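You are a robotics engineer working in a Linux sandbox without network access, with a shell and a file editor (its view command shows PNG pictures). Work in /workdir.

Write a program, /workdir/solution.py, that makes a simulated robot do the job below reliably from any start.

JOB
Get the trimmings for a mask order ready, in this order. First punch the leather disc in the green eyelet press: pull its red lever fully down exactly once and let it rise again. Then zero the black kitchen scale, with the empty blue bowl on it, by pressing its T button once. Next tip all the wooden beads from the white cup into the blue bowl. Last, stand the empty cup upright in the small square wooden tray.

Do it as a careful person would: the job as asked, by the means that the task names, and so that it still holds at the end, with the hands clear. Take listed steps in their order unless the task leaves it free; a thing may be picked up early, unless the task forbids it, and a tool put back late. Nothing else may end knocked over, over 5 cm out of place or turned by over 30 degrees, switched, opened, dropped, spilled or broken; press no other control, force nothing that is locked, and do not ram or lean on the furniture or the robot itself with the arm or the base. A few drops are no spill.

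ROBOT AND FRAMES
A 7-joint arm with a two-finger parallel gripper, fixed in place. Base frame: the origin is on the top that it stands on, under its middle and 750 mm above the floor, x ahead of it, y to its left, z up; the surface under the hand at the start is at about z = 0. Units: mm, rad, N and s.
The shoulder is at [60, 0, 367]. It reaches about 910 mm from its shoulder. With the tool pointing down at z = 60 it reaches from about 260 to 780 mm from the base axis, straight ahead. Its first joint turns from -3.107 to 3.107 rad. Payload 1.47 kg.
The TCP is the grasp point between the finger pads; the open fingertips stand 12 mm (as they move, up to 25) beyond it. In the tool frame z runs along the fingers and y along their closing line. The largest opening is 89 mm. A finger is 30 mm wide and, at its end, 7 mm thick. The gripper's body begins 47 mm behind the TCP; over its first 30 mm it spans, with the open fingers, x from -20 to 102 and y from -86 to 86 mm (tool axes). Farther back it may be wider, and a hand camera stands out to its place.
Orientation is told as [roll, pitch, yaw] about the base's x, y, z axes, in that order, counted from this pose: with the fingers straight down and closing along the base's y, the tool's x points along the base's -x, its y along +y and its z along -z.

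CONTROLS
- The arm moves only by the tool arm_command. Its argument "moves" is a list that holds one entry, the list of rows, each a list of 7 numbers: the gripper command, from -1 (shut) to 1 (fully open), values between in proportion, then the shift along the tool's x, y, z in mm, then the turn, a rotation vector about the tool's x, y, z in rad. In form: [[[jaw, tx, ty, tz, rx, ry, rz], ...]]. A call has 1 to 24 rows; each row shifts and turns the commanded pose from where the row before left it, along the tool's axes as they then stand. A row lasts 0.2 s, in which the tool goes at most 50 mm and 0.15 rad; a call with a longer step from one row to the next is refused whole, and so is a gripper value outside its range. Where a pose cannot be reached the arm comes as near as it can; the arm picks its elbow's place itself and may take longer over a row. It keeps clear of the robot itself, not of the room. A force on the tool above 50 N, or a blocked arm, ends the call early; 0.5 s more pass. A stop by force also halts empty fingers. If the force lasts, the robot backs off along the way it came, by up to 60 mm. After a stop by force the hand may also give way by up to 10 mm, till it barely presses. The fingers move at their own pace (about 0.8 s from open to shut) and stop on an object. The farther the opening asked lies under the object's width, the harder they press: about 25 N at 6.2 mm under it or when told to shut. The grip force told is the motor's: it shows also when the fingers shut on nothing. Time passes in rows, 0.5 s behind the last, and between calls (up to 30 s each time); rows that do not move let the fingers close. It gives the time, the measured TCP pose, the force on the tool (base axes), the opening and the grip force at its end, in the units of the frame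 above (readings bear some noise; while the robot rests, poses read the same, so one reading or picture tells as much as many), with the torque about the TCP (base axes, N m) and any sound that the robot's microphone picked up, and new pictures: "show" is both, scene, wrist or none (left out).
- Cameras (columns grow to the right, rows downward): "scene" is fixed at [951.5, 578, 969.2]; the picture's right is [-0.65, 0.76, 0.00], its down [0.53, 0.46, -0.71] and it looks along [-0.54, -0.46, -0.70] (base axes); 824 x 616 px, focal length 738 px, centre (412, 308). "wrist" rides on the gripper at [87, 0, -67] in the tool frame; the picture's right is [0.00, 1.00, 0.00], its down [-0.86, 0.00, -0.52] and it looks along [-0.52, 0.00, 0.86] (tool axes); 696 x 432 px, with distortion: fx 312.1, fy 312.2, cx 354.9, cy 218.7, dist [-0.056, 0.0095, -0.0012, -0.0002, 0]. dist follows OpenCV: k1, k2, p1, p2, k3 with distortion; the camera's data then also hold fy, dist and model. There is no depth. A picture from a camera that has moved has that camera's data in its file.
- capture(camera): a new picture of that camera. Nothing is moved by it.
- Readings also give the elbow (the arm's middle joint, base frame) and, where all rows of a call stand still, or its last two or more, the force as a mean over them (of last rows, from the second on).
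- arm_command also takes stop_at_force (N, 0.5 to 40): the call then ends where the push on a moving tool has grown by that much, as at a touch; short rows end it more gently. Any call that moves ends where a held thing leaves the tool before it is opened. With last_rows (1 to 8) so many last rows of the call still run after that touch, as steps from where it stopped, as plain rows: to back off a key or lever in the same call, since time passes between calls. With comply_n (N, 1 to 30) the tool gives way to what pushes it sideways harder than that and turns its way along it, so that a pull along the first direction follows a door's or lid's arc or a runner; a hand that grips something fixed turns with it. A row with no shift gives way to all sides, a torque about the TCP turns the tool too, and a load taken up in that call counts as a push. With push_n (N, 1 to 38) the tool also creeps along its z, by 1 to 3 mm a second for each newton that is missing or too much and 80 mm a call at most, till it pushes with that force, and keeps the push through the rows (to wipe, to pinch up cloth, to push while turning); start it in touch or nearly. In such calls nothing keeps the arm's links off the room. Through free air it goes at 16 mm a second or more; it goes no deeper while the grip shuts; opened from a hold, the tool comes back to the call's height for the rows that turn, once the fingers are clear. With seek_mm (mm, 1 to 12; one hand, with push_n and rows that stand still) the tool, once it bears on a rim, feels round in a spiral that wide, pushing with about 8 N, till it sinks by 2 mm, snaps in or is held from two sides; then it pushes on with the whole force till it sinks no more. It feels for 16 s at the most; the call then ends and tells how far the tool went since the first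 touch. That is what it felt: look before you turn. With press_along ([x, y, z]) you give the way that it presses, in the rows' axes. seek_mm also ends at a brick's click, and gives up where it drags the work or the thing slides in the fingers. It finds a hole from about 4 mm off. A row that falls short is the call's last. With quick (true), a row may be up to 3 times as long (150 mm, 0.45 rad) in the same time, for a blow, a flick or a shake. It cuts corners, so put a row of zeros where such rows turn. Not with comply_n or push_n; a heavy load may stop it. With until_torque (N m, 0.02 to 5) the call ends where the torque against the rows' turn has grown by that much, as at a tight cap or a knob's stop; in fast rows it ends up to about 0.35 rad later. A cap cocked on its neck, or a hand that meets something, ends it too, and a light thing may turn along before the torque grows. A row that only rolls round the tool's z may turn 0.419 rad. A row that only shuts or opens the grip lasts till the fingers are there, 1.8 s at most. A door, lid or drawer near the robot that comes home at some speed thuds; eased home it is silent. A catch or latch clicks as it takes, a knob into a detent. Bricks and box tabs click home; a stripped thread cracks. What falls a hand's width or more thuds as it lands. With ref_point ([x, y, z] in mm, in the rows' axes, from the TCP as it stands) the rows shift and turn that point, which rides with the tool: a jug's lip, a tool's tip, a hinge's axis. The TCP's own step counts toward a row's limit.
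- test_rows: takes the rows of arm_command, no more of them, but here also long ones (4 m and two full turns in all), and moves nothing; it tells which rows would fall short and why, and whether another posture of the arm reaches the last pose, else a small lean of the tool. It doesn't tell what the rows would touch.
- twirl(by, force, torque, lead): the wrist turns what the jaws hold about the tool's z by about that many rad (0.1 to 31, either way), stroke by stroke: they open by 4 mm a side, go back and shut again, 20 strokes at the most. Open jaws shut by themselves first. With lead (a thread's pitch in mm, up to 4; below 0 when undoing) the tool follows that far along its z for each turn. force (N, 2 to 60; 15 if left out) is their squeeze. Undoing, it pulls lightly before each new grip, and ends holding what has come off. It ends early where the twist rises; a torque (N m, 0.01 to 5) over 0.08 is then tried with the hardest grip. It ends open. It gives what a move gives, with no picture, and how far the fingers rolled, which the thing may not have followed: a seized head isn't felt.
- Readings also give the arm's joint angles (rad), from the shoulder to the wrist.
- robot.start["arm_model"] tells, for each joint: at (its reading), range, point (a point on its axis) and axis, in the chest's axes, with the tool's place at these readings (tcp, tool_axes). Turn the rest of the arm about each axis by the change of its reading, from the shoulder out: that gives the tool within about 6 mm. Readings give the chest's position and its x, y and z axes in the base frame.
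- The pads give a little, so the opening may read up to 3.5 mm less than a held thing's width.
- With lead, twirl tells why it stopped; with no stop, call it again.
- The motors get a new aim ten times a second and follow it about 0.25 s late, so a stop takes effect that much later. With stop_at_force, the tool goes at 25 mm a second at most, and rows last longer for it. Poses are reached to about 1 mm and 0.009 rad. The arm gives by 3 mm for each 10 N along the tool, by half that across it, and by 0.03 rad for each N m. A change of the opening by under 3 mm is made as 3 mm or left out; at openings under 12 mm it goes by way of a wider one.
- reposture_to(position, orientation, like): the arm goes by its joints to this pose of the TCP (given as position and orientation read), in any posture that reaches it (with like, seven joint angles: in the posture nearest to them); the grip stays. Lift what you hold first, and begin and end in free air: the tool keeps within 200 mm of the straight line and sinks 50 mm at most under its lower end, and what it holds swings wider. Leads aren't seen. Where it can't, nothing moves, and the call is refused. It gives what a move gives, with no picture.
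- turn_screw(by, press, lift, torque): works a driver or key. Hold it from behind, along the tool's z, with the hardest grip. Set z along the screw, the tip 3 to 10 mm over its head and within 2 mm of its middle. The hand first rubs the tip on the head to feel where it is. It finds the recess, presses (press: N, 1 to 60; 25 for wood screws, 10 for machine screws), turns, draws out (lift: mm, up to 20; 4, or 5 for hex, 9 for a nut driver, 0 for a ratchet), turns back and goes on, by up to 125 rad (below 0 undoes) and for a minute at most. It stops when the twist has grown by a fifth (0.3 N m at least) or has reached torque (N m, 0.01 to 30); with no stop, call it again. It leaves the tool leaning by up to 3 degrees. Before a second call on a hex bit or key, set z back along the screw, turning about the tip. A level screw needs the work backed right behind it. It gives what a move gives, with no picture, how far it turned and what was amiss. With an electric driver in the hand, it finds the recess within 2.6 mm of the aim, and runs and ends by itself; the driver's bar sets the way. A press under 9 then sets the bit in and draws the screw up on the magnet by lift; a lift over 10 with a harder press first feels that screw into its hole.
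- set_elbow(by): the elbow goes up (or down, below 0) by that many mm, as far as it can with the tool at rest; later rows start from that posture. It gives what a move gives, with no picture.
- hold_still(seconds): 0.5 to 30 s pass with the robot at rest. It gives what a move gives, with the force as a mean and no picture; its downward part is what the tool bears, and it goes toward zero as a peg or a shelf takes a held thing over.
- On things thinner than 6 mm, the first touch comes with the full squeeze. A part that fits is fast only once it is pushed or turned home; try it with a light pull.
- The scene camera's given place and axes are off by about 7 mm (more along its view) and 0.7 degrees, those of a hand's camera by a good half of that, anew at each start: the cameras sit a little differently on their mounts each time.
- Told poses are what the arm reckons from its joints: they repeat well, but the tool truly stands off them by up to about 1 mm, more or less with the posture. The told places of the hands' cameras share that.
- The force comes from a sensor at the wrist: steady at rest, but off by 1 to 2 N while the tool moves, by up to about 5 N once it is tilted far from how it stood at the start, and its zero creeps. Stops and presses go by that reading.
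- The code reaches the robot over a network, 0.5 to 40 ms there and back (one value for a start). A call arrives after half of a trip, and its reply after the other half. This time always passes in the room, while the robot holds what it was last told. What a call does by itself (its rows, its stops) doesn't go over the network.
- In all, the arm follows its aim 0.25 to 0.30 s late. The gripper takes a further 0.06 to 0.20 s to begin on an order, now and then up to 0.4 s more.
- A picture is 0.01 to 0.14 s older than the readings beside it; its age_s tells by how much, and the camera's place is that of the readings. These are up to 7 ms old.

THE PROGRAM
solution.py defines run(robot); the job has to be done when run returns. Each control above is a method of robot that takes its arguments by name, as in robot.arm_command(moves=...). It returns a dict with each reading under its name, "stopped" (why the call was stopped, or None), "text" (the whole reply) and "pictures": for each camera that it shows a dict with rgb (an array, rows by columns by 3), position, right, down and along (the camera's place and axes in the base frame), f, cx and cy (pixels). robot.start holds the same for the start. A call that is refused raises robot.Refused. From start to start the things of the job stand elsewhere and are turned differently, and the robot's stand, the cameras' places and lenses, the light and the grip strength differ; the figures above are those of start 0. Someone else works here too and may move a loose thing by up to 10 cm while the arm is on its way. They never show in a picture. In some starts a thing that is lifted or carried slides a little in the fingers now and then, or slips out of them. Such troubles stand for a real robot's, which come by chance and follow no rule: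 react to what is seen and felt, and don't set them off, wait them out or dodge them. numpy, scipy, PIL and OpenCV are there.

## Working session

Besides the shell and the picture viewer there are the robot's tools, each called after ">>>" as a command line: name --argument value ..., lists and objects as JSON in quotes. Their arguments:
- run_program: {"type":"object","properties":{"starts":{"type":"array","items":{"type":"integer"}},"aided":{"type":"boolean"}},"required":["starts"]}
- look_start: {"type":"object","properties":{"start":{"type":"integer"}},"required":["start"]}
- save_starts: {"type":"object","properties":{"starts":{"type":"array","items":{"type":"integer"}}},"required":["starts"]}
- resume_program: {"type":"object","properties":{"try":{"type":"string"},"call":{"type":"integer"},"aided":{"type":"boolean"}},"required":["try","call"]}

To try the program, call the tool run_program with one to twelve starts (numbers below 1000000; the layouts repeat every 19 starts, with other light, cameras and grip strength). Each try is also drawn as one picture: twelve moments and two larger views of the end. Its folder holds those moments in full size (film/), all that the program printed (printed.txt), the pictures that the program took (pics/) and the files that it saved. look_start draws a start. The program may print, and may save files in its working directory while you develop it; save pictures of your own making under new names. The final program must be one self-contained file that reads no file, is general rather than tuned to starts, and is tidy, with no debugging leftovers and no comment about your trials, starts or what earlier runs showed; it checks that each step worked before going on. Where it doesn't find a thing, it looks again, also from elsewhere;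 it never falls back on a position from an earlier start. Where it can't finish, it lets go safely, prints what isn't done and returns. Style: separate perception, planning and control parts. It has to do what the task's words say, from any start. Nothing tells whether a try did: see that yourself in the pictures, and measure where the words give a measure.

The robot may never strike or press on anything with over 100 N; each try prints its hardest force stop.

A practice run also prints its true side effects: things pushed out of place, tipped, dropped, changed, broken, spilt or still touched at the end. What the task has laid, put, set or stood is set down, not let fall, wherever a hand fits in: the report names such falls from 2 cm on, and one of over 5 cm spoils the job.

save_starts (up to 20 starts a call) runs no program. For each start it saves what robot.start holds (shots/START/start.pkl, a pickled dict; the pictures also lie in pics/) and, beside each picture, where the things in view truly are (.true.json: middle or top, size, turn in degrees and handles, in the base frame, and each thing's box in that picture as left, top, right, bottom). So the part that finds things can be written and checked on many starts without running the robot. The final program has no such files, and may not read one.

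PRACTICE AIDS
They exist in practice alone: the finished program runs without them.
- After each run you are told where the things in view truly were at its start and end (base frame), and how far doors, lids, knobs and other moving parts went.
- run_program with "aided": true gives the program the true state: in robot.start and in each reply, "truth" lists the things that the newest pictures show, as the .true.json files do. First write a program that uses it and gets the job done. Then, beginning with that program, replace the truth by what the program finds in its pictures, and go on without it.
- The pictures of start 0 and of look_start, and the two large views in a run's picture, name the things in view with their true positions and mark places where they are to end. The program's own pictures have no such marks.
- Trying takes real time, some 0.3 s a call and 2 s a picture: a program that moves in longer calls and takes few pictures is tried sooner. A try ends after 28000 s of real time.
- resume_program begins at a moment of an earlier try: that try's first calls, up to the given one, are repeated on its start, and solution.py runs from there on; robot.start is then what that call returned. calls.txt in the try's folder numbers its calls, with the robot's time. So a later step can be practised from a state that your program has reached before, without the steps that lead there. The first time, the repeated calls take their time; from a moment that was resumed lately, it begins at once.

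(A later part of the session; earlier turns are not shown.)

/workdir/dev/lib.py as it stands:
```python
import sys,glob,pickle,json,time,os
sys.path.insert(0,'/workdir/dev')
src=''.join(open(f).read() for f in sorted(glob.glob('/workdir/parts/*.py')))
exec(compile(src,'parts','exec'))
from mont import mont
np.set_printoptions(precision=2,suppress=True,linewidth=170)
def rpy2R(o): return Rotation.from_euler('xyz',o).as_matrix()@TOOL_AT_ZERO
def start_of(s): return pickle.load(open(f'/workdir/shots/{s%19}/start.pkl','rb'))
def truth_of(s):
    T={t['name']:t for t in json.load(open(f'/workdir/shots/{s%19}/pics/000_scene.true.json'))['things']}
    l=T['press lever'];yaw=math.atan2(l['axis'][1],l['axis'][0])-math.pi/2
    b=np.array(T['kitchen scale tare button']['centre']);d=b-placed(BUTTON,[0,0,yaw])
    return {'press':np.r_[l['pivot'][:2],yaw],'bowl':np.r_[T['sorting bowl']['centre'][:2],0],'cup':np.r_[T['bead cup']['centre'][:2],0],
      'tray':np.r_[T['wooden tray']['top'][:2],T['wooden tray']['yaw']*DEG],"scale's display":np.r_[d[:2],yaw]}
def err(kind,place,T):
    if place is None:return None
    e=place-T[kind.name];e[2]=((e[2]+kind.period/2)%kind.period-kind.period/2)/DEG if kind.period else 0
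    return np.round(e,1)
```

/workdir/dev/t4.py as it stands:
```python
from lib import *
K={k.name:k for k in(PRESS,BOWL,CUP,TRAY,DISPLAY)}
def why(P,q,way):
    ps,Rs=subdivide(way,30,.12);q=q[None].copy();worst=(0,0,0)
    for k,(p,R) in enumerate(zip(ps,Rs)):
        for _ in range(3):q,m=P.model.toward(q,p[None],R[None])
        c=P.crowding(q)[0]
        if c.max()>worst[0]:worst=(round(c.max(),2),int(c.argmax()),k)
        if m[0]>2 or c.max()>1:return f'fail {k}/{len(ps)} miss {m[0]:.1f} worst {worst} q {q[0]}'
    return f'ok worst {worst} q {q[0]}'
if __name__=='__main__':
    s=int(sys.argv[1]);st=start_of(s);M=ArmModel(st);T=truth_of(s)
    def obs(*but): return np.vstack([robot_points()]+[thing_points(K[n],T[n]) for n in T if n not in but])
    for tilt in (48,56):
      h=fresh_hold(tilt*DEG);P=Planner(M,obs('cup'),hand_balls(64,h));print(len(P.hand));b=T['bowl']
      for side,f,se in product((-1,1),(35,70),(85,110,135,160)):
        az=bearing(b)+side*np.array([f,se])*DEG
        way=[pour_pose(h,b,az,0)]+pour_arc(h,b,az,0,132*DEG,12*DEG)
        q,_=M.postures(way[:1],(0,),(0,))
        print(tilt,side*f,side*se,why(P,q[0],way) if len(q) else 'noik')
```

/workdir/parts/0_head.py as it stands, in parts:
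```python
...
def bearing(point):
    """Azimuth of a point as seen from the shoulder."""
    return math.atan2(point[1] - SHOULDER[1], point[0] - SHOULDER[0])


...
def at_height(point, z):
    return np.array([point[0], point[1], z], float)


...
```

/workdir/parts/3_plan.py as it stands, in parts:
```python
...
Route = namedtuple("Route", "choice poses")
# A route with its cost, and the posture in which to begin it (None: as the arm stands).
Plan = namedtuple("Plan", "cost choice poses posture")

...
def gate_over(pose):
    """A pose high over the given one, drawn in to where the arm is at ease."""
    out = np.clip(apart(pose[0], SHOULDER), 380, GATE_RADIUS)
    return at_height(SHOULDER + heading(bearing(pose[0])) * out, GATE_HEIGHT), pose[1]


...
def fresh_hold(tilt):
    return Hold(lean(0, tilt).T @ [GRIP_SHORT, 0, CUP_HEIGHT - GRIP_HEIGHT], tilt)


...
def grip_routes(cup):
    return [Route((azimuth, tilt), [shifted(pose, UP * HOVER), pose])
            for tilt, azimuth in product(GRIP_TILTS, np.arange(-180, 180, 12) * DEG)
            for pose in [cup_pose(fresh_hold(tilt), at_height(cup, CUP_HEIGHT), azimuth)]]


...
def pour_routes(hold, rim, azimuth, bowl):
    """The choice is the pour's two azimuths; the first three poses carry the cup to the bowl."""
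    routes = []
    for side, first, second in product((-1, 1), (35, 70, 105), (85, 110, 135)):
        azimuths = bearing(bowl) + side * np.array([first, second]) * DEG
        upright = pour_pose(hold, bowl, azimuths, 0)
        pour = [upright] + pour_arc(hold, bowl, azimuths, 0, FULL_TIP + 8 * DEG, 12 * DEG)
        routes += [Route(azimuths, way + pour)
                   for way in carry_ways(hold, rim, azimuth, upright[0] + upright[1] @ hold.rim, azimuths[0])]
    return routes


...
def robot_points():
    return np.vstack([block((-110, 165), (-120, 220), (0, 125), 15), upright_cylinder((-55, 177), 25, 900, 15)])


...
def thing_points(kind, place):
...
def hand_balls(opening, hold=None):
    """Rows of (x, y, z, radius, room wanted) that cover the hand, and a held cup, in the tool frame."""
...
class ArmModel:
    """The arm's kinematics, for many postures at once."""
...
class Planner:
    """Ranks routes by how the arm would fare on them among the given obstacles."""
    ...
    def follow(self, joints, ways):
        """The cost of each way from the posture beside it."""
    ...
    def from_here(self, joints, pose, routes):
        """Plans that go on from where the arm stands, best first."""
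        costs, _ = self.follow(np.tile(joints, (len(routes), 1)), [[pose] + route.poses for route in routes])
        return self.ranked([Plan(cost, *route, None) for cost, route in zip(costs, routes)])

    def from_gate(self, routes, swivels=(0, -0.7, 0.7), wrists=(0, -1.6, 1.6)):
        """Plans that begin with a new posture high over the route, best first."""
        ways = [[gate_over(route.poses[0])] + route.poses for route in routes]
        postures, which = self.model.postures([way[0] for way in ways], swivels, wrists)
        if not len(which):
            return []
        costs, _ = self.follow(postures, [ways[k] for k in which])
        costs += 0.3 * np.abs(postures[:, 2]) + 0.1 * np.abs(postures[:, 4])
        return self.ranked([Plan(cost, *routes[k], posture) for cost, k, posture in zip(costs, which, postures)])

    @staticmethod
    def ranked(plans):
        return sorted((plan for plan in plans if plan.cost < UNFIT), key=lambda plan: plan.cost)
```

```bash
cd /workdir/dev; cat > t5.py <<'E'
from t4 import *
s=int(sys.argv[1]);st=start_of(s);M=ArmModel(st);T=truth_of(s)
def obs(*but): return np.vstack([robot_points()]+[thing_points(K[n],T[n]) for n in T if n not in but])
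P=Planner(M,obs('cup'),hand_balls(89));pl=P.from_gate(grip_routes(T['cup']))
seen={}
for p in pl: seen.setdefault(p.choice,p)
print([(round(c[0]/DEG),round(c[1]/DEG),round(float(p.cost),1)) for c,p in seen.items()])
for c,p in seen.items():
    if round(c[1]/DEG)==56 and round(c[0]/DEG) in map(int,sys.argv[2:]):
        _,q=P.follow(p.posture[None],[[gate_over(p.poses[0])]+p.poses]);h=fresh_hold(p.choice[1]);print(c[0]/DEG,p.posture,q[0])
        P2=Planner(M,obs('cup'),hand_balls(64,h))
        for r in pour_routes(h,at_height(T['cup'],60),p.choice[0],T['bowl'])[::3]:
            d=np.round((r.choice-bearing(T['bowl']))/DEG)
            if abs(d[0])<80:print('  ',d,why(P2,q[0],[p.poses[-1]]+r.poses))
E
python3 t5.py 0 132 96
```

```text
[(132, 48, 0.4), (144, 48, 0.4), (132, 56, 0.4), (144, 56, 0.4), (96, 48, 0.5), (96, 56, 0.5), (120, 56, 0.5), (120, 48, 0.5), (108, 56, 0.5), (108, 48, 0.5), (156, 56, 0.6), (156, 48, 0.6), (84, 56, 0.9), (84, 48, 0.9), (72, 56, 2.7), (72, 48, 2.9), (60, 48, 4.0), (-36, 48, 4.5), (-24, 48, 4.8), (24, 48, 5.7), (-36, 56, 6.0), (168, 56, 6.1), (0, 48, 7.7), (-12, 48, 8.3), (-24, 56, 9.8)]
132.0 [-0.44 -0.04  0.52  1.92  0.78  1.88 -2.23] [-0.29  0.78  0.43  2.21  0.58  0.93 -2.71]
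   [-35. -85.] fail 19/56 miss 18.2 worst (0, 0, 0) q [-0.36  0.3   0.54  2.51  2.67  0.58 -3.05]
   [ -35. -110.] fail 19/59 miss 18.2 worst (0, 0, 0) q [-0.36  0.3   0.54  2.51  2.67  0.58 -3.05]
   [ -35. -135.] fail 19/63 miss 18.2 worst (0, 0, 0) q [-0.36  0.3   0.54  2.51  2.67  0.58 -3.05]
   [-70. -85.] fail 17/54 miss 18.9 worst (0, 0, 0) q [ 0.2   1.17  0.48  0.96 -0.47  2.09 -3.05]
   [ -70. -110.] fail 17/58 miss 18.9 worst (0, 0, 0) q [ 0.2   1.17  0.48  0.96 -0.47  2.09 -3.05]
   [ -70. -135.] fail 17/61 miss 18.9 worst (0, 0, 0) q [ 0.2   1.17  0.48  0.96 -0.47  2.09 -3.05]
   [35. 85.] fail 42/46 miss 0.0 worst (np.float64(1.03), 40, 42) q [ 0.78  1.15 -0.55  1.26 -0.44  1.26 -0.98]
   [ 35. 110.] fail 45/49 miss 0.0 worst (np.float64(1.08), 40, 45) q [ 0.99  1.02 -0.74  1.72 -0.65  0.7  -1.01]
   [ 35. 135.] fail 52/53 miss 0.0 worst (np.float64(1.18), 45, 52) q [ 1.51  1.6  -1.23  2.05 -0.45  0.08 -0.91]
   [70. 85.] fail 36/40 miss 0.0 worst (np.float64(1.06), 40, 36) q [ 0.79  1.16 -0.57  1.26 -0.43  1.25 -0.98]
   [ 70. 110.] fail 40/44 miss 0.0 worst (np.float64(1.1), 40, 40) q [ 1.    1.02 -0.76  1.72 -0.63  0.69 -1.02]
   [ 70. 135.] fail 46/47 miss 0.0 worst (np.float64(1.16), 45, 46) q [ 1.51  1.6  -1.23  2.05 -0.44  0.07 -0.92]
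96.0 [ 1.49 -1.16 -1.01  2.47 -0.1   0.91 -1.03] [ 1.92 -1.28 -2.31  2.61 -0.5   0.19 -1.73]
   [-35. -85.] fail 21/50 miss 0.0 worst (np.float64(1.03), 37, 21) q [ 2.79 -1.35 -2.02  2.04  0.71 -1.6  -0.94]
   [ -35. -110.] fail 21/53 miss 0.0 worst (np.float64(1.03), 37, 21) q [ 2.79 -1.35 -2.02  2.04  0.71 -1.6  -0.94]
   [ -35. -135.] fail 21/57 miss 0.0 worst (np.float64(1.03), 37, 21) q [ 2.79 -1.35 -2.02  2.04  0.71 -1.6  -0.94]
   [-70. -85.] fail 20/52 miss 10.2 worst (np.float64(0.37), 37, 20) q [ 2.75 -1.37 -2.    2.3   0.6  -1.66 -0.93]
   [ -70. -110.] fail 20/56 miss 10.2 worst (np.float64(0.37), 37, 20) q [ 2.75 -1.37 -2.    2.3   0.6  -1.66 -0.93]
   [ -70. -135.] fail 20/59 miss 10.2 worst (np.float64(0.37), 37, 20) q [ 2.75 -1.37 -2.    2.3   0.6  -1.66 -0.93]
   [35. 85.] fail 35/44 miss 20.0 worst (0, 0, 0) q [ 3.05 -0.86 -2.74  1.51 -0.9   1.12 -0.87]
   [ 35. 110.] fail 40/47 miss 23.3 worst (0, 0, 0) q [ 3.05 -0.82 -2.7   1.67 -1.31  1.04 -0.92]
   [ 35. 135.] fail 47/51 miss 21.7 worst (0, 0, 0) q [ 3.05 -0.76 -2.69  1.93 -1.94  1.03 -0.69]
   [70. 85.] fail 32/40 miss 13.6 worst (0, 0, 0) q [ 3.05 -0.92 -2.65  1.46 -1.04  1.26 -0.79]
   [ 70. 110.] fail 38/44 miss 16.9 worst (0, 0, 0) q [ 3.05 -0.86 -2.63  1.67 -1.44  1.16 -0.83]
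   [ 70. 135.] fail 44/47 miss 10.9 worst (0, 0, 0) q [ 3.05 -0.8  -2.63  1.95 -2.03  1.18 -0.62]
```

```bash
cd /workdir; python3 - <<'E'
s=open('parts/3_plan.py').read()
a=s.index('    def from_gate(');b=s.index('    @staticmethod\n    def ranked')
s=s[:a]+'''    def from_gate(self, routes, swivels=(0, -0.6, 0.6), wrists=(0, -1.6, 1.6)):
        """Plans that begin with a new posture high over the route, best first.

        The postures are chosen at the routes' ends and followed backward.
        """
        ways = [route.poses[::-1] + [gate_over(route.poses[0])] for route in routes]
        ends, which = self.model.postures([way[0] for way in ways], swivels, wrists)
        if not len(which):
            return []
        costs, postures = self.follow(ends, [ways[k] for k in which])
        costs += 0.3 * np.abs(ends[:, 2]) + 0.1 * np.abs(ends[:, 4])
        return self.ranked([Plan(cost, *routes[k], first, last)
                            for cost, k, first, last in zip(costs, which, postures, ends)])

'''+s[b:]
s=s.replace('''        costs, _ = self.follow(np.tile(joints, (len(routes), 1)), [[pose] + route.poses for route in routes])
        return self.ranked([Plan(cost, *route, None) for cost, route in zip(costs, routes)])''','''        costs, ends = self.follow(np.tile(joints, (len(routes), 1)), [[pose] + route.poses for route in routes])
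        return self.ranked([Plan(cost, *route, None, end) for cost, route, end in zip(costs, routes, ends)])''')
s=s.replace('''# A route with its cost, and the posture in which to begin it (None: as the arm stands).
Plan = namedtuple("Plan", "cost choice poses posture")''','''# A route with its cost, and the postures in which it begins (None: as the arm stands) and ends.
Plan = namedtuple("Plan", "cost choice poses posture end")''')
s=s.replace("(35, 70, 105), (85, 110, 135)","(25, 55, 85), (90, 120, 150)")
open('parts/3_plan.py','w').write(s)
E
cat > dev/t6.py <<'E'
from t4 import *
for s in map(int,sys.argv[1:]) if len(sys.argv)>1 else range(19):
    st=start_of(s);M=ArmModel(st);T=truth_of(s);t=time.time()
    def obs(*but): return np.vstack([robot_points()]+[thing_points(K[n],T[n]) for n in T if n not in but])
    P=Planner(M,obs('cup'),hand_balls(89));pl=P.from_gate(grip_routes(T['cup']));res=[];seen=[]
    for p in pl:
        if p.cost>pl[0].cost+3 or round(p.choice[0]/DEG)%24:continue
        if any(c==p.choice and abs(e-p.end).max()<.4 for c,e in seen):continue
        seen.append((p.choice,p.end))
        h=fresh_hold(p.choice[1])
        pp=Planner(M,obs('cup'),hand_balls(64,h)).from_here(p.end,p.poses[-1],pour_routes(h,at_height(T['cup'],60),p.choice[0],T['bowl']))
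        if pp:res.append((round(p.cost+pp[0].cost,1),round(p.cost,1),np.round(np.array(p.choice)/DEG),len(pp),(pp[0].choice-bearing(T['bowl']))/DEG,p.end,pp[0].end))
    res.sort(key=lambda r:r[0]);print(s,len(seen),len(res),round(time.time()-t))
    for r in res[:2]:print('   ',*r,flush=True)
E
cd dev; export OMP_NUM_THREADS=1 OPENBLAS_NUM_THREADS=1; (python3 t6.py 0 1 2 3 4 5 6 7 8 9 > /tmp/a.txt &  python3 t6.py 10 11 12 13 14 15 16 17 18 > /tmp/b.txt; wait); cat /tmp/a.txt /tmp/b.txt
```

```text
0 18 15 15
    1.1 0.5 [120.  56.] 27 [ 85. 120.] [-1.13  1.35  0.96  2.35 -0.56  0.71 -1.81] [ 0.18  0.94  0.4   1.76 -1.81  1.52 -0.55]
    2.0 0.5 [144.  56.] 23 [ 85. 150.] [-0.79  1.21  0.92  2.1  -0.32  1.02 -2.13] [ 0.13  0.73  0.25  2.12 -2.37  1.2  -0.35]
1 29 29 19
    0.9 0.5 [120.  56.] 27 [85. 90.] [-1.07  1.17  0.9   2.26 -0.23  0.79 -2.1 ] [ 0.07  0.91  0.22  1.71 -1.17  1.69 -0.41]
    1.8 0.7 [-72.  56.] 6 [-55. -90.] [ 1.21  0.74 -0.32  2.22 -0.69  0.97  2.78] [-0.89  0.91  0.26  1.74  0.9   1.44  0.53]
2 29 25 22
    1.0 0.5 [120.  56.] 24 [ 85. 120.] [-1.02  1.35  0.95  2.34 -0.51  0.63 -1.79] [ 0.33  0.96  0.36  1.7  -1.8   1.49 -0.57]
    1.2 0.5 [144.  56.] 24 [ 85. 120.] [-0.72  1.25  0.94  2.07 -0.32  0.99 -2.08] [ 0.5   0.93  0.15  1.69 -1.68  1.36 -0.55]
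3 29 27 21
    0.7 0.2 [120.  56.] 27 [ 85. 120.] [-0.13  1.07  0.02  1.44  0.73  1.4  -2.63] [ 1.48  1.54 -1.11  2.3   0.07  0.39 -1.22]
    1.0 0.4 [96. 56.] 27 [ 85. 120.] [-0.17  0.89  0.04  1.81  1.06  1.12 -2.65] [ 1.48  1.54 -1.11  2.3   0.05  0.39 -1.21]
4 35 24 21
    1.0 0.5 [96. 56.] 18 [ 55. 120.] [-1.04  1.66  1.11  1.94 -0.75  0.64 -1.43] [ 0.15  1.06  0.52  1.59 -1.92  1.57 -0.65]
    1.1 0.5 [120.  56.] 18 [ 85. 120.] [-0.74  1.51  1.07  1.59 -0.38  1.06 -1.87] [ 0.32  1.    0.28  1.58 -1.77  1.43 -0.62]
5 33 28 22
    1.0 0.5 [120.  56.] 24 [ 85. 120.] [-0.99  1.42  0.99  2.25 -0.56  0.67 -1.72] [ 0.29  0.97  0.41  1.7  -1.83  1.52 -0.58]
    1.1 0.5 [144.  56.] 24 [ 85. 120.] [-0.67  1.3   0.96  1.97 -0.33  1.04 -2.05] [ 0.47  0.93  0.17  1.69 -1.69  1.38 -0.56]
6 29 18 16
    2.6 0.5 [144.  56.] 17 [ 85. 120.] [-0.67  1.23  0.92  2.17 -0.29  0.87 -2.06] [ 0.49  0.98  0.05  1.58 -1.62  1.29 -0.61]
    4.4 0.5 [168.  56.] 15 [ 85. 120.] [-0.39  1.22  0.89  1.9  -0.31  1.22 -2.23] [ 0.6   0.98 -0.1   1.58 -1.53  1.2  -0.61]
7 13 12 11
    1.0 0.5 [144.  56.] 24 [ 85. 120.] [-0.79  1.32  0.94  2.4  -0.56  0.72 -1.85] [ 0.35  0.95  0.33  1.7  -1.78  1.47 -0.57]
    1.8 0.5 [168.  56.] 21 [ 85. 120.] [-0.42  1.17  0.9   2.17 -0.32  1.01 -2.17] [ 0.61  0.92  0.01  1.69 -1.6   1.28 -0.55]
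8 31 24 22
    0.9 0.5 [120.  56.] 24 [ 85. 120.] [-0.71  1.52  1.07  1.73 -0.42  0.92 -1.78] [ 0.31  0.97  0.39  1.7  -1.81  1.5  -0.58]
    1.7 0.4 [96. 56.] 6 [ 55. 150.] [-0.2   0.88  0.46  2.    1.17  0.69 -2.64] [ 1.59  1.76 -1.16  2.14  0.3  -0.36 -1.57]
9 29 26 24
    1.0 0.5 [120.  56.] 24 [ 85. 120.] [-1.1   1.36  0.96  2.34 -0.55  0.69 -1.79] [ 0.31  0.97  0.38  1.7  -1.81  1.5  -0.57]
    1.2 0.5 [144.  56.] 24 [ 85. 120.] [-0.77  1.23  0.92  2.08 -0.32  1.02 -2.12] [ 0.51  0.92  0.13  1.69 -1.67  1.35 -0.55]
10 36 31 26
    1.0 0.5 [120.  56.] 24 [ 85. 120.] [-0.88  1.32  0.96  2.07 -0.29  0.78 -1.93] [ 0.43  0.94  0.23  1.69 -1.72  1.41 -0.56]
    1.1 0.4 [144.  56.] 24 [ 85. 120.] [-0.63  1.34  0.95  1.74 -0.32  1.21 -2.11] [ 0.49  0.93  0.16  1.69 -1.68  1.37 -0.55]
11 11 9 7
    1.5 0.9 [48. 56.] 19 [55. 90.] [-0.13  1.2   0.53  2.06 -0.35 -0.77 -0.59] [ 0.43  1.35  0.47  0.95 -1.55  1.9  -0.76]
    3.2 2.1 [72. 56.] 24 [ 55. 120.] [-0.6   1.45  0.96  1.99 -0.24 -0.12 -1.4 ] [ 0.38  0.95  0.29  1.7  -1.76  1.45 -0.56]
12 27 26 19
    0.9 0.5 [96. 56.] 27 [85. 90.] [-1.21  1.35  0.96  2.26 -0.38  0.51 -1.78] [-0.07  0.95  0.4   1.7  -1.28  1.8  -0.38]
    1.2 0.3 [120.  56.] 27 [ 85. 120.] [-0.34  0.88  0.33  1.93  0.61  1.07 -2.64] [ 1.3   1.22 -1.05  2.26 -0.69  0.5  -0.68]
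13 17 16 10
    3.9 1.6 [96. 56.] 18 [ 85. 120.] [-0.87  1.03  0.87  2.38  0.61  0.36 -2.47] [ 0.28  0.68 -0.02  2.18 -1.54  1.31 -0.29]
    4.5 1.7 [-48.  56.] 6 [-55. -90.] [ 1.31  0.76 -0.39  2.22 -1.02  0.81  2.77] [-0.87  0.91  0.23  1.74  0.92  1.46  0.53]
14 26 24 18
    0.7 0.2 [120.  56.] 27 [ 85. 120.] [-0.1   1.11  0.04  1.35  0.73  1.41 -2.57] [ 1.48  1.54 -1.11  2.3   0.06  0.39 -1.21]
    0.7 0.2 [96. 56.] 27 [ 85. 120.] [-0.14  0.92  0.06  1.75  1.08  1.1  -2.61] [ 1.48  1.54 -1.11  2.3   0.05  0.39 -1.21]
15 27 21 18
    1.0 0.5 [72. 56.] 24 [ 55. 120.] [-0.49  1.37  0.83  2.19 -0.45 -0.4  -1.12] [ 0.26  0.98  0.44  1.7  -1.85  1.54 -0.58]
    1.0 0.5 [120.  56.] 24 [ 85. 120.] [-0.55  1.61  1.13  1.63 -0.49  0.87 -1.67] [ 0.25  0.99  0.46  1.7  -1.86  1.55 -0.58]
16 36 25 23
    0.9 0.5 [120.  56.] 24 [ 85. 120.] [-0.85  1.44  1.03  1.85 -0.38  0.94 -1.87] [ 0.35  0.95  0.33  1.7  -1.78  1.47 -0.57]
    1.0 0.5 [96. 56.] 24 [ 85. 120.] [-0.97  1.32  0.95  2.19 -0.17  0.4  -1.84] [ 0.44  0.93  0.22  1.69 -1.72  1.4  -0.56]
17 10 10 4
    3.5 1.6 [-24.  56.] 12 [-55. -90.] [ 0.91  0.72  0.12  2.2  -1.58  1.04  2.86] [-1.15  1.01  0.57  1.77  0.67  1.29  0.66]
    3.6 1.0 [-48.  56.] 7 [-55. -90.] [ 1.05  0.82 -0.01  1.95 -1.06  1.12  2.75] [-1.05  0.96  0.45  1.76  0.77  1.35  0.61]
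18 25 21 19
    1.0 0.5 [144.  56.] 24 [ 85. 120.] [-0.7   1.44  1.01  2.22 -0.6   0.81 -1.76] [ 0.3   0.97  0.4   1.7  -1.82  1.51 -0.58]
    1.7 0.5 [144.  56.] 6 [ 55. 150.] [ 0.15  0.76  0.36  2.2   0.79  0.91 -2.75] [ 1.55  1.7  -1.08  2.1   0.59 -0.39 -1.9 ]
```

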